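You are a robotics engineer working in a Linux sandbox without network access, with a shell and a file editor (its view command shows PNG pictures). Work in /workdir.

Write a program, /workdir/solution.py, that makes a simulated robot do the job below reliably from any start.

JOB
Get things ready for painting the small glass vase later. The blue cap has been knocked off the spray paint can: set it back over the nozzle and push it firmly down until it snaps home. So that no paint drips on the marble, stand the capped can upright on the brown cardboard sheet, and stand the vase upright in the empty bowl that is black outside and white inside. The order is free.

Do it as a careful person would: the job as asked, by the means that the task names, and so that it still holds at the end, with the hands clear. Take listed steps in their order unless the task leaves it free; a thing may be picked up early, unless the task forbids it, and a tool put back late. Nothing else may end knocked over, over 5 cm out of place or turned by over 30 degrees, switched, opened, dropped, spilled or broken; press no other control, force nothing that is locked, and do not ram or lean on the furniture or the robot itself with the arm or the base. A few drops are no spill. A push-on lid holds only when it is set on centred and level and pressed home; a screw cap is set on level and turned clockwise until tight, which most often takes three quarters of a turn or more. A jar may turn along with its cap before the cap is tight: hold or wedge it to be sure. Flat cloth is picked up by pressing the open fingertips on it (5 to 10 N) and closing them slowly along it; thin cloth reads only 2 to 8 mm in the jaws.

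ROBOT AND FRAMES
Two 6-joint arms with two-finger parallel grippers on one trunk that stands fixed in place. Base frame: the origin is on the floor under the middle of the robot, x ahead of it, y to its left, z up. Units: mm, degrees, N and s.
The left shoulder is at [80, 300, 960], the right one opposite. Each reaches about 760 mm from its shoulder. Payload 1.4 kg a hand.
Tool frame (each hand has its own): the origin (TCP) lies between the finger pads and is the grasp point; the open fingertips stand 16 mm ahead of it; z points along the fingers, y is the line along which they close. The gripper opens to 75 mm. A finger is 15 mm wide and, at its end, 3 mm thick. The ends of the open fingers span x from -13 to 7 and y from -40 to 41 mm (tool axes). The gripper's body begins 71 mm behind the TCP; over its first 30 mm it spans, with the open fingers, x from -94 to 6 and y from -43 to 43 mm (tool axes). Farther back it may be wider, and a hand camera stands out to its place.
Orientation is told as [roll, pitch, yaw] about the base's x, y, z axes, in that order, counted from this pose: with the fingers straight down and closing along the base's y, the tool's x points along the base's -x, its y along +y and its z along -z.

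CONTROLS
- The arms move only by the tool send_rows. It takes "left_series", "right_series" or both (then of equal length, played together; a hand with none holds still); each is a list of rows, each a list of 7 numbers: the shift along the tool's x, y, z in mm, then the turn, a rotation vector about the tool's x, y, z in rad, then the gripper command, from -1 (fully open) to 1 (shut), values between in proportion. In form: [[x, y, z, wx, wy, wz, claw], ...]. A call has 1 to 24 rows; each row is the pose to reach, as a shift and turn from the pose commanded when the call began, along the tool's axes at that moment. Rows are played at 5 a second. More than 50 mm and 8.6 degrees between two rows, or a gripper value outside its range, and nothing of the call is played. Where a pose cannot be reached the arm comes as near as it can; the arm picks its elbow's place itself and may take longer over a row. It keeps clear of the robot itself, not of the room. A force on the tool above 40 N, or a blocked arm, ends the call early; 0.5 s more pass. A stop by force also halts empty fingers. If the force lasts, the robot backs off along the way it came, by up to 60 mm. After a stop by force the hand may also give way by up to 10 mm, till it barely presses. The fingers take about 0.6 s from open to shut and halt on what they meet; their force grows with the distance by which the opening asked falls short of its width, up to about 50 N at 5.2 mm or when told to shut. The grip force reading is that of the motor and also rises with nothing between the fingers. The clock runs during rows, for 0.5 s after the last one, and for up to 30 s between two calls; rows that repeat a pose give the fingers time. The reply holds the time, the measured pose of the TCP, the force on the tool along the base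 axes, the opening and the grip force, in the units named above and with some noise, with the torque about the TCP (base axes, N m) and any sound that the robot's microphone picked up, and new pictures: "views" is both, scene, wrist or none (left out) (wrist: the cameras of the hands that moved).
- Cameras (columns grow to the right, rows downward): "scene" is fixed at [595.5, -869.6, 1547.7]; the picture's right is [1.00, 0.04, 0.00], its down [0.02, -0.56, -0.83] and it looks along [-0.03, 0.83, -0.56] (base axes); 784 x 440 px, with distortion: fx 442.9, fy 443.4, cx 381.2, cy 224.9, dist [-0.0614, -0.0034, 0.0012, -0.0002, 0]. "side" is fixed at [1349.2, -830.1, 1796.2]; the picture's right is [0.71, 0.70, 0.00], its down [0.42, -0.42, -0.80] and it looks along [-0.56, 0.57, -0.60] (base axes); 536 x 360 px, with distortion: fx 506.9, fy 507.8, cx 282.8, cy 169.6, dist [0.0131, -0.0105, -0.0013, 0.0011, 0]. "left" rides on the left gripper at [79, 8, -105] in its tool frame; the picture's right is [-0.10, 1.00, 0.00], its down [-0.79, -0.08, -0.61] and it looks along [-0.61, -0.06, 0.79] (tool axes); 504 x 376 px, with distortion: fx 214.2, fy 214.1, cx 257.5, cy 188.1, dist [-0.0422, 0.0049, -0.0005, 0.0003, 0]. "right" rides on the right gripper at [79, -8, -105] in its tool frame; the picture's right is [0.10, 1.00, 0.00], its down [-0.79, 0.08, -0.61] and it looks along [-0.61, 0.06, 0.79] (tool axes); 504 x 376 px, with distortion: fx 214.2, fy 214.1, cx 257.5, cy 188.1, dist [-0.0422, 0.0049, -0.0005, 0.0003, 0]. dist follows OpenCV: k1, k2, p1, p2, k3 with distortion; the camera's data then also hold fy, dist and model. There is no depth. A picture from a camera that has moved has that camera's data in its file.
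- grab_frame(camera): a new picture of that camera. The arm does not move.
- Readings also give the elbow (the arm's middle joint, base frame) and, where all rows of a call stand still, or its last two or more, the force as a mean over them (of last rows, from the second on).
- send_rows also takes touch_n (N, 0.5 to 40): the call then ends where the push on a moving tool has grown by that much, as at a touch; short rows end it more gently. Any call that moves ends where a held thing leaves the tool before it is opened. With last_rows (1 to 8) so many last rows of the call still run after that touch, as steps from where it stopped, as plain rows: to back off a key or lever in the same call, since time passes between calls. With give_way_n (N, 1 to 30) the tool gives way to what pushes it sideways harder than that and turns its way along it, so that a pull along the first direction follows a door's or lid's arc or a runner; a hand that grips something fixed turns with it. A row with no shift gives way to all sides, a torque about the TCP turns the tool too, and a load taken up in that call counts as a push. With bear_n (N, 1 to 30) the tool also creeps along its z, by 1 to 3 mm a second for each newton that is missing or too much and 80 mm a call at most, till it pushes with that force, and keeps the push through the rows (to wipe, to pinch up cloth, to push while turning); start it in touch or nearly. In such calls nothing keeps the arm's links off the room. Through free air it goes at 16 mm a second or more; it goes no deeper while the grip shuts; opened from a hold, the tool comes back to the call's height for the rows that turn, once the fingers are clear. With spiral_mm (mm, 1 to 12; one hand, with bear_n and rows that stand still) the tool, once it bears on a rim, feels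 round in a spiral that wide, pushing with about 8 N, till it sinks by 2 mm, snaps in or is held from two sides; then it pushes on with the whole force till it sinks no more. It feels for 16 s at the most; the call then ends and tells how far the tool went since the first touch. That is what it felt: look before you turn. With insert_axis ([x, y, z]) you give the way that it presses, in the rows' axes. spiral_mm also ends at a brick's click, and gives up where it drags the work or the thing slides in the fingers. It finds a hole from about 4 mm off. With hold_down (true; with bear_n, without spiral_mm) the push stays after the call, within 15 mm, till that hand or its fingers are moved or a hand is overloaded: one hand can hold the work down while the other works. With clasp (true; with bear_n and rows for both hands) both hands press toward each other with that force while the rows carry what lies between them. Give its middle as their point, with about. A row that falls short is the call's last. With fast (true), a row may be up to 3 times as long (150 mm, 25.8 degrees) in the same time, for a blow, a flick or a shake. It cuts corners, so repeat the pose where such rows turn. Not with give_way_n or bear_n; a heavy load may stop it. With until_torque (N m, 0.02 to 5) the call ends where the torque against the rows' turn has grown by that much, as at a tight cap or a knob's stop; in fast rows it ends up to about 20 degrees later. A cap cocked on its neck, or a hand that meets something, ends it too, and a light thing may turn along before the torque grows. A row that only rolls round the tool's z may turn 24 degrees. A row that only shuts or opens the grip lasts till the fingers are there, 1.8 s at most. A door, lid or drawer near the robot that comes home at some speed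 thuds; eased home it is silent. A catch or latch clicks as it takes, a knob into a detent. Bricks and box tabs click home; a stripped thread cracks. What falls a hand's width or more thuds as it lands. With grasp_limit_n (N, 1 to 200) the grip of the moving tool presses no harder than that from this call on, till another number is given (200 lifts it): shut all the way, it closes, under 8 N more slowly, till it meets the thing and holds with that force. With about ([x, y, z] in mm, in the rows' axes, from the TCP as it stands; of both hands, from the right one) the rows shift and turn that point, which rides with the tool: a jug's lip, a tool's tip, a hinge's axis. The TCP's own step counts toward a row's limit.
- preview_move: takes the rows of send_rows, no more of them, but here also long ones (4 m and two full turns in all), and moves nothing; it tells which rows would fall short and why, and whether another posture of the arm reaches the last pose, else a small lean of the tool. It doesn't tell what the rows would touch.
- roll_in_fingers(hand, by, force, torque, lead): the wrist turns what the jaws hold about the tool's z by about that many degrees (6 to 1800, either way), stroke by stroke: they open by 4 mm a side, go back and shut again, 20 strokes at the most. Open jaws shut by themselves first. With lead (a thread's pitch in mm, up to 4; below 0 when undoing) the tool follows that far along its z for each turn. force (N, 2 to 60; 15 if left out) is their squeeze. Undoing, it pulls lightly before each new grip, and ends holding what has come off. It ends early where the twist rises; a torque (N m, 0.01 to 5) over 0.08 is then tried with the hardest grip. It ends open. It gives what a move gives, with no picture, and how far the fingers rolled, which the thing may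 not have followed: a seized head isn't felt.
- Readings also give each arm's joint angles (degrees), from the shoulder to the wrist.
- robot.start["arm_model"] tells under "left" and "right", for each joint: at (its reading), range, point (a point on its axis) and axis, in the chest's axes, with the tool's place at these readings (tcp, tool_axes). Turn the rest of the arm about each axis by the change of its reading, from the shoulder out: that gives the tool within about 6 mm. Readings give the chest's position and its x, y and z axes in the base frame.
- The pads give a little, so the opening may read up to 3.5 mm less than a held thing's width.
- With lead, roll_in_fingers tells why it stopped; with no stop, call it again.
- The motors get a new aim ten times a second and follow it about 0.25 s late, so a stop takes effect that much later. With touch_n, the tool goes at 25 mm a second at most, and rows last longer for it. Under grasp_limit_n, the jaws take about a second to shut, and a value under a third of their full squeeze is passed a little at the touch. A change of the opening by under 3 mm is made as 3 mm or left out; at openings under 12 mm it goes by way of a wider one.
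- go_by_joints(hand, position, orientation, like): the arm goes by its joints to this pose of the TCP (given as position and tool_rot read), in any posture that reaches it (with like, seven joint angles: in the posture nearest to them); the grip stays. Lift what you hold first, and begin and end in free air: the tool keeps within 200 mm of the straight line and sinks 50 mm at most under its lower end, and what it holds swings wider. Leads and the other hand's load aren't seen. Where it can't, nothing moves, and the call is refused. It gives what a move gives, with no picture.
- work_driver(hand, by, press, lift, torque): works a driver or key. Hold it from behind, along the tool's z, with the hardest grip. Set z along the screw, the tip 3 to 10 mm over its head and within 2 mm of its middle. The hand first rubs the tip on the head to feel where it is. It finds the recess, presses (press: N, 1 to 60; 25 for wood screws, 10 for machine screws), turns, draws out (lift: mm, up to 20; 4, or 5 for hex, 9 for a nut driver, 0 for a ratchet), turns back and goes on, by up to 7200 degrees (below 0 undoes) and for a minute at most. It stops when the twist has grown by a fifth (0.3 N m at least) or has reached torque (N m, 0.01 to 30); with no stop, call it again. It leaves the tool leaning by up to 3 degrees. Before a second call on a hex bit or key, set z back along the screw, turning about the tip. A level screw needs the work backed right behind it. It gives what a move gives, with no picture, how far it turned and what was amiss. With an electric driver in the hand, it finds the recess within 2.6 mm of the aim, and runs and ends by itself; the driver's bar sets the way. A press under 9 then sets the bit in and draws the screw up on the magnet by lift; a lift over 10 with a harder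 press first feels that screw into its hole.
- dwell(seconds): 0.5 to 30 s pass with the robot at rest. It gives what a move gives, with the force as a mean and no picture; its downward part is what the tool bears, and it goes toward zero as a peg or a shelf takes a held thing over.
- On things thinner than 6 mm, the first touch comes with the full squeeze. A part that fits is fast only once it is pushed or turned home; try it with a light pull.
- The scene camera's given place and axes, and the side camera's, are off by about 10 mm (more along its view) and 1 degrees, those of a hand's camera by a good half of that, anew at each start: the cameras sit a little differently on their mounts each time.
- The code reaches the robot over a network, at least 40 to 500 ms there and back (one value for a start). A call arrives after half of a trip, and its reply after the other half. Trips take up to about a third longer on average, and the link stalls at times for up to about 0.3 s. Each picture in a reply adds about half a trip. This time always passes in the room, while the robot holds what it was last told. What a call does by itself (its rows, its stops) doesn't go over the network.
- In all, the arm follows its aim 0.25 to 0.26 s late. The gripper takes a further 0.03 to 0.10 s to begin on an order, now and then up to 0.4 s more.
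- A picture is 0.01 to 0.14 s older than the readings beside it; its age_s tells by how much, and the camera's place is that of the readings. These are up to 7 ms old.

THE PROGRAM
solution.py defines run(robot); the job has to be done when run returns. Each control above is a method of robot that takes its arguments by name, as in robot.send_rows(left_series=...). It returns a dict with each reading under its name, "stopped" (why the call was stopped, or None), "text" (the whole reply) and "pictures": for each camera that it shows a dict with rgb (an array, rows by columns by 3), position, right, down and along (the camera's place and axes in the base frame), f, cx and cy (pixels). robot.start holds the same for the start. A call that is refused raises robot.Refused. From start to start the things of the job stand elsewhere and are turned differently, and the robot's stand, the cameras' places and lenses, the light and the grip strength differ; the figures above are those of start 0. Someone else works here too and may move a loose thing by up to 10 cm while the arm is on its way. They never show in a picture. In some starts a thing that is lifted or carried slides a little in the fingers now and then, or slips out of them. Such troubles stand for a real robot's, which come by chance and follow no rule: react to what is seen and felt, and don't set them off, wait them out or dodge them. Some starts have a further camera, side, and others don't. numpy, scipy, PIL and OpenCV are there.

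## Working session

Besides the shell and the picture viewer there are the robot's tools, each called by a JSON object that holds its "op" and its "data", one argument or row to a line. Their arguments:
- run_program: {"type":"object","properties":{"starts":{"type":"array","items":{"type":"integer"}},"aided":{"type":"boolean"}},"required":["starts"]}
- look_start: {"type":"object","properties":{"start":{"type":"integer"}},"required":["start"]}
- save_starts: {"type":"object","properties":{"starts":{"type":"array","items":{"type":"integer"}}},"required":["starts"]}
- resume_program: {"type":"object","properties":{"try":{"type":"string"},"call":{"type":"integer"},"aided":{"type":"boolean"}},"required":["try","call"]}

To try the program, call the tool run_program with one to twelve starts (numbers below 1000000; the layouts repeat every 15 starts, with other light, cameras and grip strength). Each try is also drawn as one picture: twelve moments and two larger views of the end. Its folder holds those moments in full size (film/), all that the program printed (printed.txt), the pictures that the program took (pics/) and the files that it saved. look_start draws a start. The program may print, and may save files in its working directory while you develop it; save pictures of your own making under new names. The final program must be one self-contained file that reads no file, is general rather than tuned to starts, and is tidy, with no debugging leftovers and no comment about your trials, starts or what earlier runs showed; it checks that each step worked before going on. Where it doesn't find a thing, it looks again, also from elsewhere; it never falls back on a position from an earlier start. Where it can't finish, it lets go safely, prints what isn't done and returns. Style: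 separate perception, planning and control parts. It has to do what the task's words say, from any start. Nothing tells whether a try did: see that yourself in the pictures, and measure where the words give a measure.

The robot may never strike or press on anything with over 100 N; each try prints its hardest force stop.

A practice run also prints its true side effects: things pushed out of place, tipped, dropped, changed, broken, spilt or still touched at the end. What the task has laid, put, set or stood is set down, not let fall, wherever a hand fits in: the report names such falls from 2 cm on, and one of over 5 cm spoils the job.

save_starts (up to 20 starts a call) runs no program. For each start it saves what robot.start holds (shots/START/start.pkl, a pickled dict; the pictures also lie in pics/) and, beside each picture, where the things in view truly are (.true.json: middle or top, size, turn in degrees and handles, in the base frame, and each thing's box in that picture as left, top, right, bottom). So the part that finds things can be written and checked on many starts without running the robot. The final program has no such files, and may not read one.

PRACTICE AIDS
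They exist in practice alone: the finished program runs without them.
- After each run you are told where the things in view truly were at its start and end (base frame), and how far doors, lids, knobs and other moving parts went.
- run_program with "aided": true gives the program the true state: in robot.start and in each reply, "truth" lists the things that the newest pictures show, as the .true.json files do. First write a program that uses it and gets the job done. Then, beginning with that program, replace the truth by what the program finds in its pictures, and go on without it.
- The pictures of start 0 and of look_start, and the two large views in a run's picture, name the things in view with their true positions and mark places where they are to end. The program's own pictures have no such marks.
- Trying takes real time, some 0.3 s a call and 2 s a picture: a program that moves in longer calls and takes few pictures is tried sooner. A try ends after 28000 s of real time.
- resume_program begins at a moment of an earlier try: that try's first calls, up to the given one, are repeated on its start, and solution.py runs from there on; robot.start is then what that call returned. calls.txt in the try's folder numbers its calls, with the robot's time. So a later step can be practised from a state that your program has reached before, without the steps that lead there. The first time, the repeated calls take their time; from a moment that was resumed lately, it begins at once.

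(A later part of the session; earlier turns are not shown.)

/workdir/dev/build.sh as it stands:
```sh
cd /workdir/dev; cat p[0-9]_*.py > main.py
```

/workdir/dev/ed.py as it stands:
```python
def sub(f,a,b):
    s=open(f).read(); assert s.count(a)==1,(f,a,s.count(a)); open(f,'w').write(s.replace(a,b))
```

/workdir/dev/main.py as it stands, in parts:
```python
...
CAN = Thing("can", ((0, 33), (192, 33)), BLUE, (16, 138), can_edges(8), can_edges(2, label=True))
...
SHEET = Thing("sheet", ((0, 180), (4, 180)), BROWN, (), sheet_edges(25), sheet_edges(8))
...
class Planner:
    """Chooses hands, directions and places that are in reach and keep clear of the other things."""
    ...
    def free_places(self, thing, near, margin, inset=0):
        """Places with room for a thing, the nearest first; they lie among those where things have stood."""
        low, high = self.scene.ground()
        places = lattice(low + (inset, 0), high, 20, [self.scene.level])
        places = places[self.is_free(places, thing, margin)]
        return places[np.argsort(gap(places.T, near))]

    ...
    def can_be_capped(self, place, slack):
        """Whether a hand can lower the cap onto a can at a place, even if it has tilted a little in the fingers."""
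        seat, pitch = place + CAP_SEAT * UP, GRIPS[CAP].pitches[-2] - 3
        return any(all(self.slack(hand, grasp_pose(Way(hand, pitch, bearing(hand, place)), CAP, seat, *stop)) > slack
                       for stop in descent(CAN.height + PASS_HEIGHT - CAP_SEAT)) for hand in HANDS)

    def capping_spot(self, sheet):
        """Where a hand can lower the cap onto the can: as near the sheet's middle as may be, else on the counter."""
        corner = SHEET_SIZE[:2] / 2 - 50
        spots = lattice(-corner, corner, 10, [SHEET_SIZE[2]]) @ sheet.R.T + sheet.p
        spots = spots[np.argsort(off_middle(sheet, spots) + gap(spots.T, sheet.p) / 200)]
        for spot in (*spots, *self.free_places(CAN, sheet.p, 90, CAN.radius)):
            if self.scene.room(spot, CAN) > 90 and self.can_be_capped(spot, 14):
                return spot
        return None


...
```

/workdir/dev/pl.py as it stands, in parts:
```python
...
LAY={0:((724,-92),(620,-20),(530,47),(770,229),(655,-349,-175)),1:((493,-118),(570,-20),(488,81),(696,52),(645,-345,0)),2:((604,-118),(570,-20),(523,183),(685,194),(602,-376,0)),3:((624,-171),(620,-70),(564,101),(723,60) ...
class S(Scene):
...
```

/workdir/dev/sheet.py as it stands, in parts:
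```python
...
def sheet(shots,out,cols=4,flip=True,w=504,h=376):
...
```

```bash
cd /workdir/dev; cat p1_see.py
```

```text
# ======================================================================================
# Perception: pictures, shapes, and fitting the one to the other
# ======================================================================================

BLUE, BRIGHT, DARK, BROWN, ANY = range(5)  # what lies on the inner side of an edge
COLOUR_MIX = np.array([[-3, 0, 3], [1, 1, 1], [-1, -1, -1], [2.5, 2, -3], [0, 0, 0]]) / 3


def sample(image, uv):
    """Interpolated values of an image at an array of pixel positions."""
    flat = uv.reshape(-1, 2).astype(np.float32)
    padded = np.concatenate([flat, np.zeros((-len(flat) % 1024 + 1024, 2), np.float32)])
    values = cv2.remap(image, padded.reshape(-1, 1024, 2), None, cv2.INTER_LINEAR,
                       borderMode=cv2.BORDER_REPLICATE)
    return values.reshape(len(padded), -1)[:len(flat)].reshape(uv.shape[:-1] + image.shape[2:])


class View:
    """A picture with its lens and the pose of its camera (axes: right, down, along)."""

    def __init__(self, camera, picture, read=None):
        self.camera = camera
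        self.rgb = np.asarray(picture["rgb"], np.float32)
        self.size = np.array(self.rgb.shape[1::-1])
        self.focal = np.array([picture["f"], picture.get("fy", picture["f"])])
        self.centre = np.array([picture["cx"], picture["cy"]])
        self.lens = np.array(picture.get("dist", np.zeros(5)), float)
        axes = np.array([picture["right"], picture["down"], picture["along"]], float).T
        self.stated = Pose(np.array(picture["position"], float), turn(turn_of(axes)))
        self.pose = self.stated
        self.read = read  # a hand camera's tool pose, as the arm read it
        self.gripper = None  # inverse depth of the hand's own gripper in its picture

    def project(self, points, pose=None):
        eye, axes = pose or self.pose
        local = (points - eye) @ axes
        depth = np.maximum(local[..., 2], 1e-3)
        x, y = np.clip(local[..., 0] / depth, -2, 2), np.clip(local[..., 1] / depth, -2, 2)
        k1, k2, p1, p2, k3 = self.lens
        r2 = x * x + y * y
        radial = 1 + r2 * (k1 + r2 * (k2 + r2 * k3))
        bent = [x * radial + 2 * p1 * x * y + p2 * (r2 + 2 * x * x),
                y * radial + 2 * p2 * x * y + p1 * (r2 + 2 * y * y)]
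        return np.stack(bent, -1) * self.focal + self.centre

    def shows(self, points, uv):
        """Which points are inside the picture and not behind the hand's own gripper."""
        inside = ((uv > 3) & (uv < self.size - 4)).all(-1)
        if self.gripper is None:
            return inside
        return inside & ((points - self.pose.p) @ self.pose.R[:, 2] * sample(self.gripper, uv) < 1)

    def pixels_per_mm(self, point):
        return self.focal[0] / max((point - self.pose.p) @ self.pose.R[:, 2], 80.0)

    @cached_property
    def colours(self):
        """For each colour an image that steps by about 1 at its edges, and where it shows."""
        r, g, b = np.moveaxis(cv2.GaussianBlur(self.rgb, (0, 0), 0.8), -1, 0)
        cool = (b - r) / (b + r + 20)
        pale = np.minimum(np.minimum(r, g), b)
        brown = (np.clip((-cool - 0.03) / 0.08, 0, 1) * np.clip((cool + 0.36) / 0.06, 0, 1)
                 * np.clip((g - 65) / 25, 0, 1) * (g > 0.7 * r))
        return {BLUE: (cool / 0.2, cool > 0.13),
                BRIGHT: (np.log(pale + 15) / 0.6, (pale > 70) & (abs(cool) < 0.16)),
                BROWN: (brown, brown > 0.5)}

    @cached_property
    def saturation(self):
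        smooth = cv2.GaussianBlur(self.rgb, (0, 0), 2)
        return np.ptp(smooth, axis=-1) / (smooth.max(-1) + 20)

    def grain(self, blur):
        """The direction of lines at each pixel, as cosine and sine of twice their normal's angle."""
        smooth = cv2.GaussianBlur(self.rgb, (0, 0), 0.6)
        gx, gy = (cv2.Scharr(smooth, -1, *order) / 32 for order in ((1, 0), (0, 1)))
        xx, yy, xy = (cv2.GaussianBlur(v.mean(-1), (0, 0), 0.7) for v in (gx * gx, gy * gy, gx * gy))
        direction = np.stack([xx - yy, 2 * xy], -1) / (xx + yy + 6)[..., None]
        return cv2.GaussianBlur(direction, (0, 0), blur)


class Lathe:
    """The edges that a round thing shows: side outlines, and circles about its z axis."""

    SIDE, CORNER, PAINT, RIM = range(4)

    def __init__(self, spacing):
        self.spacing, self.rows = spacing, []

    def side(self, z0, r0, z1, r1, colour):
        slope = np.arctan2(r0 - r1, z1 - z0)
        count = max(1, round(np.hypot(z1 - z0, r1 - r0) / self.spacing))
        for t in (np.arange(count) + 0.5) / count:
            for sign in (-1, 1):
                self.rows.append((self.SIDE, z0 + t * (z1 - z0), r0 + t * (r1 - r0), sign,
                                  slope, slope, slope, colour))
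        return self

    def circle(self, kind, z, r, outward, colour, below=0.0, above=0.0):
        """`outward`, `below` and `above`: slopes of the edge's outer side and of the walls there."""
        count = round(2 * np.pi * r / self.spacing)
        for angle in (np.arange(count) + 0.5) / count * 2 * np.pi:
            self.rows.append((kind, z, r, angle, below, above, outward, colour))
        return self

    def body(self, profile, colour, foot=True, top=True):
        """The outline of a profile of (height, radius) pairs, with or without its two ends."""
        z, r = np.array(profile, float).T
        slopes = np.arctan2(-np.diff(r), np.diff(z))
        slopes = np.r_[-np.pi / 2 if foot else slopes[0], slopes, np.pi / 2 if top else slopes[-1]]
        for i, (below, above) in enumerate(zip(slopes, slopes[1:])):
            if above > below:
                self.circle(self.CORNER, z[i], r[i], (below + above) / 2, colour, below, above)
            if i:
                self.side(z[i - 1], r[i - 1], z[i], r[i], colour)
        return self

    def band(self, z0, z1, r, colour):
        self.circle(self.PAINT, z0, r, -np.pi / 2, colour).circle(self.PAINT, z1, r, np.pi / 2, colour)
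        return self.side(z0 + 1, r, z1 - 1, r, colour)

    @cached_property
    def columns(self):
        return np.array(self.rows).T

    @cached_property
    def colour(self):
        return self.columns[7].astype(int)

    def outline(self, eye):
        """Points, tangents, outward directions and visibility of the edges, for one or many eyes."""
        kind, z, r, angle, below, above, outward, _ = self.columns
        distance, height = np.hypot(eye[..., :1], eye[..., 1:2]) + 1e-6, eye[..., 2:] - z
        is_side = kind == self.SIDE
        grazing = (r - np.tan(below * is_side) * height) / distance
        angle = np.where(is_side, angle * np.arccos(np.clip(grazing, -1, 1)), angle)
        across, length = distance * np.cos(angle) - r, np.hypot(distance, height)
        lower, upper = ((np.cos(s) * across + np.sin(s) * height) / length for s in (below, above))
        seen = np.select([is_side, kind == self.CORNER, kind == self.PAINT],
                         [abs(grazing) < 1, lower * upper < 0, lower > 0.12], True)
        angle = angle + np.arctan2(eye[..., 1:2], eye[..., :1])
        radial = np.stack([np.cos(angle), np.sin(angle), np.zeros_like(angle)], -1)
        upward = UP * np.cos(below)[:, None] - radial * np.sin(below)[:, None]
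        return (radial * r[:, None] + UP * z[:, None],
                np.where(is_side[:, None], upward, np.cross(UP, radial)),
                radial * np.cos(outward)[:, None] + UP * np.sin(outward)[:, None], seen)


class Bellied(Lathe):
    """A round thing whose belly hides the edges that lie behind it."""

    def outline(self, eye):
        points, tangents, outward, seen = super().outline(eye)
        ray, to_belly = unit(points - eye[..., None, :]), BELLY_HEIGHT * UP - points
        along = (to_belly * ray).sum(-1)
        return points, tangents, outward, seen & ((along > 0) | ((to_belly ** 2).sum(-1) - along ** 2 > 30 ** 2))


class Pinched:
    """The edges of a shape that is pressed narrower along its y axis."""

    def __init__(self, shape, share):
        self.shape, self.scale, self.colour = shape, np.array([1, share, 1]), shape.colour

    def outline(self, eye):
        points, tangents, outward, seen = self.shape.outline(eye / self.scale)
        return points * self.scale, tangents * self.scale, outward / self.scale, seen


class Ball:
    """The outline of a ball about the origin."""

    def __init__(self, radius, count, colour):
        self.radius, self.colour = radius, np.full(count, colour)
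        self.angles = np.arange(count)[:, None] * 2 * np.pi / count

    def outline(self, eye):
        eye = eye[..., None, :]
        toward, level = unit(eye), unit(np.cross(UP, eye))
        ring = level * np.cos(self.angles) + np.cross(toward, level) * np.sin(self.angles)
        near = np.minimum(self.radius / np.linalg.norm(eye, axis=-1, keepdims=True), 1)
        outward = near * toward + np.sqrt(1 - near ** 2) * ring
        return self.radius * outward, np.cross(toward, ring), outward, np.ones(outward.shape[:-1], bool)


class Wire:
    """The edges of a thing whose outline is a fixed set of lines, with its outside to their right."""

    def __init__(self, lines, eye, colour, spacing):
        points, tangents = [], []
        for line in map(np.array, lines):
            for a, b in zip(line, line[1:]):
                count = max(1, int(np.linalg.norm(b - a) / spacing))
                points += [a + (b - a) * (k + 0.5) / count for k in range(count)]
                tangents += [b - a] * count
        self.points, self.tangents = np.array(points), np.array(tangents)
        self.outward = np.cross(self.points - eye, self.tangents)
        self.colour = np.full(len(points), colour)

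    def outline(self, eye):
        return self.points, self.tangents, self.outward, np.ones(len(self.points), bool)


class Thing:
    """A thing of the job: its bulk as (height, radius) pairs, its colour, and its edges, coarse and fine.

    `anchors` are heights at which it shows that colour.
    """

    def __init__(self, name, profile, colour, anchors, coarse, fine):
        self.name, self.colour, self.anchors, self.coarse, self.fine = name, colour, anchors, coarse, fine
        self.profile = np.array(profile, float).T
        self.height, self.radius = self.profile.max(1)

    def distance(self, pose, points):
        """How far points lie outside the thing when it is at a pose; negative inside."""
        x, y, z = np.moveaxis((points - pose.p) @ pose.R, -1, 0)
        out = np.array([np.hypot(x, y) - np.interp(z, *self.profile), np.maximum(z - self.height, -z)])
        return np.hypot(*out.clip(0)) + out.max(0).clip(max=0)


CAN_RADIUS, CAN_BANDS = 32.87, ((7.9, 25.0), (128.5, 148.1))
CAP_SEAT = 155.5  # height of the cap's edge on the can
CAP_WAIST = 33.0  # height at which the cap is gripped
BOWL_FLOOR = 8.0
CAP_PROFILE = ((0, 33.75), (42.5, 32.55), (46.2, 30.4))
VASE_PROFILE = ((0, 21), (10, 31.5), (33, 34.7), (58, 26), (78, 13.9), (105, 14.8), (116, 18.9))
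BELLY, BELLY_HEIGHT = Ball(35.5, 24, ANY), 33.0  # the belly's middle is that high however the vase rests
LIP_HEIGHT = 114.0
LYING = 100  # the lean of the vase on its side
BOWL_RIM = (68.0, 73.9)
SHEET_SIZE = np.array([360.0, 300.0, 3.5])
COUNTER_HEIGHT = 910.0
CAP_TILTS = axes_along(leaning((14, 28), 25))  # how a cap may be cocked on the can or in the fingers
EDGE_TILTS = axes_along(leaning((4,), 4))  # how a thing may lean on the sheet's edge


def can_edges(spacing, label=False):
    shape = Lathe(spacing)
    for band in CAN_BANDS:
        shape.band(*band, CAN_RADIUS, BLUE)
    if label:
        shape.side(CAN_BANDS[0][1] + 3, CAN_RADIUS, CAN_BANDS[1][0] - 3, CAN_RADIUS, ANY)
    return shape


def capped_edges(spacing, label=False):
    profile = np.array(CAP_PROFILE) + (CAP_SEAT, 0)
    shape = can_edges(spacing, label).circle(Lathe.PAINT, *profile[0], -np.pi / 2, BLUE)
    return shape.body(profile, BLUE, foot=False)


def vase_edges(spacing, foot=True):
    shape = Bellied(spacing).body(VASE_PROFILE[0 if foot else 2:], ANY, foot, top=False)
    return shape.circle(Lathe.RIM, *VASE_PROFILE[-1], 0, ANY)


def sheet_edges(spacing):
    corners = np.array([(1, 1), (-1, 1), (-1, -1), (1, -1), (1, 1)]) * SHEET_SIZE[:2] / 2
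    return Wire([np.c_[corners, np.full(5, SHEET_SIZE[2])]], 1e4 * UP, BROWN, spacing)


def finger_lines(hand, opening):
    """The outline of the fingers and of the slide in front of them, in the tool frame."""
    finger = [(-37.3, 1.2, -22.8), (-5.5, -0.2, 13), (7.3, 0.5, 15.2), (7.3, 2.9, 12.1), (7.3, 7.2, -13.3)]
    shift = np.array([0, opening / 2, 0])
    plain = (np.array(finger + [(7.3, 24.9, -55.3), (7.3, 25.1, -63), (-18.5, 25.1, -63)]) + shift) @ MIRROR
    sliding = np.array(finger + [(6.9, 23.2, -51.1), (5.2, 24.5, -71)])[::-1] + shift
    slide = np.array([(7.4, -3, -65.1), (7.4, -25, -65.1)]) + shift
    lines = [plain, sliding, slide]
    return lines if hand == "left" else [line[::-1] @ MIRROR for line in lines]


CAN = Thing("can", ((0, 33), (192, 33)), BLUE, (16, 138), can_edges(8), can_edges(2, label=True))
CAP = Thing("cap", CAP_PROFILE, BLUE, (23,), *(Lathe(s).body(CAP_PROFILE, BLUE) for s in (7, 2)))
CAPPED = Thing("capped can", ((0, 34), (201.7, 34)), BLUE, (16, 138, 180),
               capped_edges(8), capped_edges(2, label=True))
BOWL = Thing("bowl", ((0, 55), (30, 70), (68, 75)), BRIGHT, (68,),
             *(Lathe(s).circle(Lathe.RIM, *BOWL_RIM, 0, BRIGHT) for s in (12, 4)))
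VASE = Thing("vase", VASE_PROFILE, ANY, (), vase_edges(6), vase_edges(3))
SHEET = Thing("sheet", ((0, 180), (4, 180)), BROWN, (), sheet_edges(25), sheet_edges(8))

Fit = namedtuple("Fit", "pose support points pixels normals weights")
CLOSING_IN = 5, 4, 3, 2, 1.5, 1, 0.7, 0.7  # pixels, for a fit that may start some way off


def edge_normals(view, points, tangents, outward):
    """Unit normals, in the picture, of edges given in space; they point away from the thing."""
    normal = np.cross(points - view.pose.p, tangents)
    normal = normal * np.sign((normal * outward).sum(-1, keepdims=True))
    return unit(normal @ view.pose.R[:, :2])


def nearest_edges(view, uv, normals, colour, scatter):
    """How far along each normal the likeliest edge lies, and how strong it is."""
    span = 2.5 * scatter + 2
    steps = np.arange(-span, span + 0.01, 0.5)
    line, sideways = uv[:, None] + steps[:, None] * normals[:, None], normals[:, None, ::-1] * [1, -1]
    profile = sum(sample(view.rgb, line + k * sideways) for k in (-0.7, 0, 0.7)) / 3
    drop = -2 * gaussian_filter1d(profile, 1.4, axis=1, order=1, mode="nearest")
    drop = np.where((colour == ANY)[:, None], np.sqrt((drop ** 2).mean(-1)),
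                    (drop * COLOUR_MIX[colour][:, None]).sum(-1))
    before, here, after = drop[:, :-2], drop[:, 1:-1], drop[:, 2:]
    merit = here * ((here > before) & (here >= after) & (here > 0))
    merit *= np.exp(-0.5 * (steps[1:-1] / (1.5 * scatter)) ** 2)
    pick = np.arange(len(uv)), merit.argmax(1)
    bend = np.minimum(before[pick] - 2 * here[pick] + after[pick], -1e-6)
    offset = steps[1:-1][pick[1]] + np.clip(0.25 * (before[pick] - after[pick]) / bend, -0.5, 0.5)
    return offset, np.where(merit[pick] > 0, here[pick], 0)


def fit_pose(view, shape, guess, shift, tilt, pivot=np.zeros(3), scatters=(3, 2, 1.5, 1, 0.7, 0.7),
             start=None):
    """Move a shape till its edges lie on the picture's.

    `shift` (mm) and `tilt` (degrees, about `pivot`) tell how well `guess` is known. The support of
    the result is the share of the edges in view that were found.
    """
    prior = np.diag(np.r_[np.broadcast_to(shift, 3), np.radians(np.broadcast_to(tilt, 3))] ** -2.0)
    p, R = start or guess
    for scatter in scatters:
        local, tangents, outward, seen = shape.outline((view.pose.p - p) @ R)
        points = local @ R.T + p
        uv = view.project(points)
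        shown = seen & view.shows(points, uv)
        if shown.sum() < max(10, 0.3 * seen.sum()):
            return None
        points, uv = points[shown], uv[shown]
        normals = edge_normals(view, points, tangents[shown] @ R.T, outward[shown] @ R.T)
        offset, strength = nearest_edges(view, uv, normals, shape.colour[shown], scatter)
        centre = p + R @ pivot
        by_shift = np.stack([((view.project(points + 0.1 * e) - uv) * normals).sum(-1) / 0.1
                             for e in np.eye(3)], -1)
        jacobian = np.c_[by_shift, np.cross(points - centre, by_shift)]
        strayed = np.r_[centre - guess.p - guess.R @ pivot, turn_of(R @ guess.R.T)]
        miss = offset
        for _ in range(3):
            weights = strength ** 2 / (strength ** 2 + 36) / (1 + (miss / scatter) ** 2) ** 2
            weighted = jacobian.T * weights / max(scatter, 1) ** 2
            step = np.linalg.solve(weighted @ jacobian + prior, weighted @ offset - prior @ strayed)
            miss = offset - jacobian @ step
        R = turn(step[3:]) @ R
        p = centre + step[:3] - R @ pivot
    found = (abs(miss) < 1) & (strength > 4)
    return Fit(Pose(p, R), found.mean(), local[shown][found],
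               (uv + offset[:, None] * normals)[found], normals[found], weights[found])


def outline_scores(view, shape, places, step, axes=np.eye(3)):
    """How well the picture shows a shape's outline at each place: about 0 for not, up to 1."""
    colour = shape.colour[0]
    blur = max(0.5, 0.5 * step * view.pixels_per_mm(places.mean(0)))
    image = view.grain(blur) if colour == ANY else view.colours[colour][0]
    axes = np.broadcast_to(axes, (len(places), 3, 3))
    scores = []
    for chunk in np.array_split(np.arange(len(places)), 1 + len(places) // 1500):
        origin, inverse = places[chunk, None], np.swapaxes(axes[chunk], 1, 2)
        local, tangents, outward, seen = shape.outline(((view.pose.p - origin) @ axes[chunk])[:, 0])
        points = local @ inverse + origin
        uv = view.project(points)
        normals = edge_normals(view, points, tangents @ inverse, outward @ inverse)
        if colour == ANY:
            nx, ny = np.moveaxis(normals, -1, 0)
            match = (sample(image, uv) * np.stack([nx * nx - ny * ny, 2 * nx * ny], -1)).sum(-1)
        else:
            across = (1.2 + blur) * normals
            match = np.clip(sample(image, uv - across) - sample(image, uv + across), -1, 1)
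        shown = seen & view.shows(points, uv)
        scores.append((match * shown).sum(-1) / np.maximum(shown.sum(-1), 0.7 * seen.sum(-1) + 1))
    return np.concatenate(scores)


def lattice(low, high, step, heights):
    """Places `step` apart between two corners (x, y), at each of the heights."""
    xs, ys = (np.arange(a, b + step / 2, step) for a, b in zip(low, high))
    return np.stack(np.meshgrid(xs, ys, heights, indexing="ij"), -1).reshape(-1, 3)


def peaks(places, scores, count, apart):
    """Indices of the best places, no two of them closer than `apart`."""
    scores, best = scores.copy(), []
    while len(best) < count and scores.max() > 0:
        best.append(scores.argmax())
        scores[np.linalg.norm(places - places[best[-1]], axis=1) < apart] = 0
    return best


def find_coloured(view, thing, low, high, level, doubt):
    """The best fit of an upright can, cap or bowl in an area, or None.

    `doubt` is how many degrees the camera's pose may be off.
    """
    middle = np.r_[(np.array(low) + high) / 2, level]
    slack = np.radians(doubt) * np.linalg.norm(middle - view.pose.p)
    heights = level + np.linspace(-1, 1, 1 + 2 * int(slack / 12 + 0.3))[::-1] * slack * (slack > 8.4)
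    step = np.clip(2.5 / view.pixels_per_mm(middle), 4, 7)
    places = lattice(low, high, step, heights)
    mask = view.colours[thing.colour][1].astype(np.float32)
    front = unit((view.pose.p - places) * [1, 1, 0]) * thing.radius * (thing is not BOWL)
    places = places[np.any([sample(mask, view.project(places + front + z * UP)) > 0.5
                            for z in thing.anchors], axis=0)]
    guesses = [middle]
    if len(places):
        scores = outline_scores(view, thing.coarse, places, step)
        guesses += [places[i] for i in peaks(places, scores, 4, 15) if scores[i] > 0.4]
    fits = [fit_pose(view, thing.fine, standing(*guess), (15, 15, 2 + slack / 2), 0.3 + doubt / 2,
                     pivot=UP * thing.height / 2) for guess in guesses]
    best = max(filter(None, fits), key=lambda fit: fit.support, default=None)
    return best if best and best.support > 0.55 else None


def fit_astray(view, shape, expected, pivot, drops, tilts, least):
    """The best fit with more than the `least` support, or None.

    The thing may be lower than expected by one of the `drops`, or turned by one of the `tilts`
    about the point at height `pivot`.
    """
    point = on_axis(expected, pivot)
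    starts = [shifted(expected, -drop * UP) for drop in drops]
    starts += [Pose(point - pivot * axes[:, 2], axes) for axes in (tilt @ expected.R for tilt in tilts)]
    best = None
    for start in starts:
        fit = fit_pose(view, shape, start, 8, 6, pivot * UP, CLOSING_IN)
        if fit and fit.support > (best.support + 0.03 if best else least):
            best = fit
            if best.support > 0.9:
                break
    return best


def as_seen(thing, view, pose):
    """What a thing looks like in a view: between the fingers, the cap on the can is lost in their shadow."""
    return CAN if thing is CAPPED and np.linalg.norm(view.pose.p - pose.p) < 210 else thing


def perched_cap(view, expected):
    """The pose of the cap where it rests on top of the can, level or not, or None."""
    fit = fit_astray(view, CAP.fine, expected, CAP_WAIST, (0, -10), CAP_TILTS, 0.6)
    return fit and fit.pose


def on_level(view, pose, height, level):
    """The pose, slid along the line of sight to its point at `height` till it stands on a level."""
    ray = on_axis(pose, height) - view.pose.p
    return shifted(pose, ray * (level - pose.p[2]) / ray[2])


def glass_scores(views, shape, places, step, axes=np.eye(3)):
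    """How well the views that take in each place show a shape there; strong colour counts against clear glass."""
    bellies = places + BELLY_HEIGHT * axes[..., 2] * (shape is not BELLY)
    total = count = tint = 0
    for view in views:
        uv = view.project(bellies)
        shown = view.shows(bellies, uv)
        total = total + outline_scores(view, shape, places, step, axes)
        count, tint = count + shown, tint + shown * sample(view.saturation, uv)
    return total / (count + 1) * (1 + 1 / len(views)) - np.maximum(0, tint / (count + 1) - 0.3)


def refine_glass(views, shape, guess, pivot, doubt, turn_doubt):
    """The pose near a guess at which the views best show the resting vase, and its score.

    The point at height `pivot` is known within `doubt` mm, a fallen vase's direction within `turn_doubt` degrees.
    """
    axis, fallen = guess.R[:, 2], is_fallen(guess)
    aside = unit(np.cross(UP, axis))
    propped = fallen and lean(guess) < LYING - 5
    spread = np.array([doubt, doubt, 4 * fallen, np.radians(turn_doubt) * fallen, np.radians(turn_doubt) * propped])
    steps = box(*[(-1, 1, 3) if width else (0, 0, 1) for width in spread]) * (1, 1, 1, 0.02, 0.02)
    strayed = np.zeros(5)
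    for step in (4, 4, 3, 2, 2, 1, 1):
        trials = strayed + step * steps
        axes = axes_along(unit(axis + trials[:, 3:] @ [aside, np.cross(axis, aside)]))
        places = on_axis(guess, pivot) + trials[:, :3] - pivot * axes[..., 2]
        scores = glass_scores(views, shape, places, step, axes)
        best = np.argmax(scores - 0.02 * ((trials / (spread + 1e-9)) ** 2).sum(-1))
        strayed = trials[best]
    return Pose(places[best], axes[best]), scores[best]


def find_glass(views, shape, places, can_rest=None):
    """The vase's likeliest pose with its belly over one of the places, and its score.

    It is taken to stand, unless `can_rest` is given to tell which of a stack of fallen poses it could keep.
    """
    bellies = places + BELLY_HEIGHT * UP
    bellies = bellies[peaks(bellies, glass_scores(views, BELLY, bellies, 6), 8, 20) or [0]]
    options = []
    for leans, handicap in (((0,), 0), ((LYING,), 0.02), ((35, 50, 65, 80), 0.04))[:3 if can_rest else 1]:
        turns = axes_along(leaning(leans, 12))
        axes, middles = np.tile(turns, (len(bellies), 1, 1)), np.repeat(bellies, len(turns), 0)
        feet = middles - BELLY_HEIGHT * axes[..., 2]
        if handicap:
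            kept = can_rest(Pose(feet, axes))
            feet, axes, middles = feet[kept], axes[kept], middles[kept]
        if len(feet):
            scores = glass_scores(views, VASE.coarse, feet, 6, axes)
            for i in peaks(middles + 30 * axes[..., 2], scores, 3, 20) or [0]:
                pose, score = refine_glass(views, shape, Pose(feet[i], axes[i]), BELLY_HEIGHT, 15, 12)
                options.append((score - handicap, pose, score))
    return max(options, key=lambda option: option[0])[1:]


def match_glass(view, expected, doubts, pivot=0, tilts=(0,)):
    """The likeliest pose of the vase near an expected one, and its score.

    `doubts` (mm) are along the line of sight, across it and upward. It may also have swung by one
    of the `tilts`, to or from the camera, about the point at height `pivot`.
    """
    ahead = unit((expected.p - view.pose.p) * [1, 1, 0])
    aside = np.cross(UP, ahead)
    shares = box((-1.6, 1.6, 13), (-1.6, 1.6, 1 + 2 * round(1.6 * doubts[1])), (-1.6, 1.6, 9))
    options = []
    for tilt in tilts:
        axes = turn(np.radians(tilt) * aside) @ expected.R
        places = expected.p + pivot * (expected.R - axes)[:, 2] + shares * doubts @ np.array([ahead, aside, UP])
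        scores = outline_scores(view, VASE.fine, places, 1, axes)
        odds = scores - 0.03 * ((shares ** 2).sum(-1) + min(4, (tilt / 6) ** 2))
        best = odds.argmax()
        options.append((odds[best], Pose(places[best], axes), scores[best]))
    return max(options, key=lambda option: option[0])[1:]


def find_sheet(views, low, high, level):
    """The cardboard's pose, with its x axis along the long side, or None."""
    places = lattice(low, high, 10, [level])
    inner = lattice((-100, -100), (100, 100), 50, [0])
    share = [sample(view.colours[BROWN][0], view.project(places[:, None] + inner)).mean(-1)
             for view in views]
    places = places[np.max(share, axis=0) > 0.7]
    if not len(places):
        return None
    turns = [euler("z", angle) for angle in range(0, 180, 4)]
    scores = np.array([sum(outline_scores(view, SHEET.coarse, places, 10, axes) for view in views)
                       for axes in turns])
    which, where = np.unravel_index(scores.argmax(), scores.shape)
    guess = Pose(places[where], turns[which])
    fits = [fit_pose(view, SHEET.fine, guess, (10, 10, 2), (0.4, 0.4, 3)) for view in views]
    best = max(filter(None, fits), key=lambda fit: len(fit.points), default=None)
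    return best.pose if best and best.support > 0.4 else None


def find_mount(view, hand, opening):
    """A hand camera's true pose in the tool frame, from the fingers in its picture, or None."""
    stated = view.pose = relative(view.read, view.stated)
    fingers = Wire(finger_lines(hand, opening), stated.p, DARK, 2.5)
    fits = [fit_pose(view, fingers, standing(0, 0, 0), 10, 0.6, stated.p, (12, 8, 6, 4, 3, 2, 1.5, 1, 1),
                     start=standing(*(depth * stated.R[:, 2]))) for depth in (-12, 0, 12)]
    best = max(filter(None, fits), key=lambda fit: fit.support, default=None)
    return relative(best.pose, stated) if best and best.support > 0.75 else None


def gripper_mask(view, hand, mount, opening):
    """For each pixel of a hand's picture, the inverse of the depth beyond which its gripper hides things."""
    mask = np.zeros(view.rgb.shape[:2], np.float32)
    body = np.array([(7, -45, -65), (7, 45, -65), (7, 45, -100), (-90, 45, -100), (-90, -45, -100),
                     (7, -45, -100)], float)
    for part, depth in zip(finger_lines(hand, opening)[:2] + [body], (150, 150, 70)):
        corners = np.round(view.project(part, mount)).astype(np.int32)
        cv2.fillConvexPoly(mask, cv2.convexHull(corners), 1 / depth)
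    return cv2.dilate(mask, np.ones((5, 5), np.uint8))
```

```bash
cd /workdir/dev; cat /tmp/a1.txt; cat pl.py; python3 - <<'E'
from pl import *
for k in LAY: print(k, LAY[k])
s=S(0); P=Planner(s)
for y in (-350,-300,-200,-100,0):
    print(y,[ (x,max([sl for sl in range(0,30) if P.can_be_capped(np.array([x,y,914.]),sl)],default=-1)) for x in range(560,700,20)])
E
```

```text
vase FAIL ((715, -93), (620, -20), (649, 211), (785, 61), (704, -384, 90)) [770.  66. 918.]
Counter({'n': 150, 'can stopover': 7, 'cap stopover': 7, 'inplace': 6, 'vase stopover': 2, 'capped stopover': 2, 'vase FAIL': 1})
import sys,pickle; sys.path.insert(0,'/workdir/dev')
from main import *
np.set_printoptions(precision=0,suppress=True,linewidth=200)
LAY={0:((724,-92),(620,-20),(530,47),(770,229),(655,-349,-175)),1:((493,-118),(570,-20),(488,81),(696,52),(645,-345,0)),2:((604,-118),(570,-20),(523,183),(685,194),(602,-376,0)),3:((624,-171),(620,-70),(564,101),(723,60),(702,-400,0)),4:((531,-155),(470,-20),(561,76),(548,254),(545,-345,0)),5:((505,-114),(570,-20),(520,191),(671,164),(645,-345,0)),6:((549,-117),(520,-20),(633,61),(561,250),(595,-345,0)),7:((558,-64),(620,30),(534,220),(711,260),(713,-317,2)),8:((550,-112),(620,-20),(596,207),(751,143),(648,-348,0)),9:((617,-141),(570,-20),(496,183),(710,104),(575,-385,87)),10:((669,-108),(570,-20),(558,185),(709,83),(645,-345,0)),11:((563,25),(420,130),(389,234),(546,240),(483,-223,0)),12:((596,-76),(470,-20),(437,223),(617,157),(545,-345,0)),13:((706,-121),(620,-20),(545,136),(722,181),(720,-361,0)),14:((605,-62),(520,30),(431,201),(653,143),(581,-315,0))}
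class S(Scene):
    def __init__(s,k):
        s.errors={h:np.zeros(9) for h in HANDS}; s.level=910; s.stands=[np.array([*p[:2],910.]) for p in LAY[k]]
        a=LAY[k]; s.poses={t:standing(*p,910) for t,p in zip((CAN,CAP,VASE,BOWL),a)}; s.poses[SHEET]=Pose(np.array([*a[4][:2],910.]),euler('z',a[4][2]))
def W(w): return w and f'{w.hand[0]}{w.pitch:.0f}/{w.azimuth:.0f}'
if __name__=='__main__':
  for k in LAY:
    s=S(k); P=Planner(s); sh=s.poses[SHEET]; spot=P.capping_spot(sh); can=s.poses[CAN].p
    inplace=P.can_be_capped(can,10) and P.grasp(CAP,s.poses[CAP].p,can+CAP_SEAT*UP)
    o=f'{k} spot {(spot-sh.p)[:2]} off {off_middle(sh,spot):.2f} inplace {W(inplace)} can {W(P.grasp(CAN,can,spot))}'
    s.poses[CAN]=standing(*spot); o+=f' cap {W(P.grasp(CAP,s.poses[CAP].p,spot+CAP_SEAT*UP))}'; s.join_cap()
    o+=f' press {W(P.press(spot+CAPPED.height*UP))} mid {W(P.grasp(CAPPED,spot,sh.p))}'
    fl=s.poses[BOWL].p+8*UP; w=P.grasp(VASE,s.poses[VASE].p,fl); o+=f' vase {W(w)}'
    if w: o+=f' set {P.setting(w.hand,w.pitch,VASE,fl)[0]:.0f} look {P.slack("left",overlook("left",fl)):.0f} {P.slack("right",overlook("right",sh.p)):.0f}'
    print(o)
0 ((724, -92), (620, -20), (530, 47), (770, 229), (655, -349, -175))
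1 ((493, -118), (570, -20), (488, 81), (696, 52), (645, -345, 0))
2 ((604, -118), (570, -20), (523, 183), (685, 194), (602, -376, 0))
3 ((624, -171), (620, -70), (564, 101), (723, 60), (702, -400, 0))
4 ((531, -155), (470, -20), (561, 76), (548, 254), (545, -345, 0))
5 ((505, -114), (570, -20), (520, 191), (671, 164), (645, -345, 0))
6 ((549, -117), (520, -20), (633, 61), (561, 250), (595, -345, 0))
7 ((558, -64), (620, 30), (534, 220), (711, 260), (713, -317, 2))
8 ((550, -112), (620, -20), (596, 207), (751, 143), (648, -348, 0))
9 ((617, -141), (570, -20), (496, 183), (710, 104), (575, -385, 87))
10 ((669, -108), (570, -20), (558, 185), (709, 83), (645, -345, 0))
11 ((563, 25), (420, 130), (389, 234), (546, 240), (483, -223, 0))
12 ((596, -76), (470, -20), (437, 223), (617, 157), (545, -345, 0))
13 ((706, -121), (620, -20), (545, 136), (722, 181), (720, -361, 0))
14 ((605, -62), (520, 30), (431, 201), (653, 143), (581, -315, 0))
-350 [(560, 29), (580, 25), (600, 16), (620, 2), (640, -1), (660, -1), (680, -1)]
-300 [(560, 29), (580, 26), (600, 17), (620, 4), (640, -1), (660, -1), (680, -1)]
-200 [(560, 29), (580, 22), (600, 12), (620, -1), (640, -1), (660, -1), (680, -1)]
-100 [(560, 17), (580, 6), (600, -1), (620, -1), (640, -1), (660, -1), (680, -1)]
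0 [(560, -1), (580, -1), (600, -1), (620, -1), (640, -1), (660, -1), (680, -1)]
```

```bash
cd /workdir/dev; python3 - <<'E'
from ed import sub
sub('p3_plan.py','''self.free_places(CAN, sheet.p, 90, CAN.radius)):''','''self.free_places(CAN, sheet.p, 90))  :'''.replace('))  :','))):').replace('))):',')):'))
E
grep -n "free_places(CAN" p3_plan.py; sh build.sh; python3 -m pyflakes main.py 2>/dev/null | head; python3 - <<'E'
from pl import *
import pl
for L in (((759, -106), (620, 30), (628, 266), (769, 110), (735, -316, 90)),((624, -68), (620, 30), (604, 226), (744, 153), (738, -351, 0))):
    LAY[99]=L; s=S(99); P=Planner(s); print(P.capping_spot(s.poses[SHEET]))
E
python3 pl.py
python3 - <<'E'
import ast,re,collections
src=open('/workdir/dev/main.py').read(); t=ast.parse(src)
names=collections.Counter(re.findall(r'[A-Za-z_]\w*',src))
defs=[]
for n in ast.walk(t):
    if isinstance(n,(ast.FunctionDef,ast.ClassDef)): defs.append(n.name)
    if isinstance(n,ast.Assign):
        for tg in n.targets:
            for x in ast.walk(tg):
                if isinstance(x,ast.Name): defs.append(x.id)
                if isinstance(x,ast.Attribute): defs.append(x.attr)
    if isinstance(n,(ast.Import,ast.ImportFrom)): defs+= [a.asname or a.name for a in n.names]
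print('unused:',[d for d in set(defs) if names[d]<2])
print('long lines',[(i+1,len(l)) for i,l in enumerate(src.splitlines()) if len(l)>120])
E
```

```text
324:        for spot in (*spots, *self.free_places(CAN, sheet.p, 90)):
None
[ 599. -351.  910.]
0 spot [-51.   6.] off 0.83 inplace False can r75/17 cap r54/39 press r58/-5 mid r70/-5 vase l79/-28 set 20 look 31 31
1 spot [-40.  10.] off 0.67 inplace r50/-7 can r70/23 cap r54/29 press r58/-4 mid r70/-4 vase l75/-27 set 20 look 31 28
2 spot [-10.   0.] off 0.17 inplace False can r70/18 cap r54/29 press r58/-8 mid r70/-8 vase l66/-14 set 19 look 31 23
3 spot [-100.   40.] off 1.67 inplace False can r70/13 cap r54/22 press r58/-6 mid r70/-6 vase l79/-22 set 20 look 31 31
4 spot [0. 0.] off 0.00 inplace r50/34 can r70/17 cap r50/34 press r55/-5 mid r70/-5 vase l66/-24 set 19 look 17 15
5 spot [-40.  10.] off 0.67 inplace None can r70/23 cap r54/29 press r58/-4 mid r70/-4 vase l66/-13 set 19 look 31 28
6 spot [0. 0.] off 0.00 inplace r50/7 can r70/21 cap r54/31 press r58/-5 mid r70/-5 vase l66/-23 set 19 look 20 23
7 spot [-110.   -4.] off 1.83 inplace None can r70/25 cap r54/31 press r58/-2 mid r70/-2 vase l66/-10 set 19 look 31 31
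8 spot [-50.   0.] off 0.83 inplace None can r70/21 cap r54/27 press r58/-5 mid r70/-5 vase l79/-10 set 20 look 31 28
9 spot [0. 0.] off 0.00 inplace False can r70/16 cap r50/29 press r58/-9 mid r70/-9 vase l70/-27 set 19 look 31 20
10 spot [-40.  10.] off 0.67 inplace False can r70/17 cap r54/29 press r58/-4 mid r70/-4 vase l75/-13 set 20 look 31 28
11 spot [0. 0.] off 0.00 inplace False can r70/33 cap r50/50 press r52/10 mid r70/10 vase l66/-11 set 19 look 17 6
12 spot [0. 0.] off 0.00 inplace False can r70/23 cap r50/34 press r55/-5 mid r70/-5 vase l66/-36 set 19 look 28 15
13 spot [-120.    0.] off 2.00 inplace False can r70/15 cap r54/27 press r58/-6 mid r70/-6 vase l70/-19 set 19 look 31 31
14 spot [0. 0.] off 0.00 inplace False can r70/24 cap r50/36 press r58/-2 mid r70/-2 vase l66/-39 set 19 look 31 20
unused: ['run']
long lines []
```

```bash
cd /workdir; cp dev/main.py solution.py; python3 -c "import solution; print('ok')"
```

```text
ok
```

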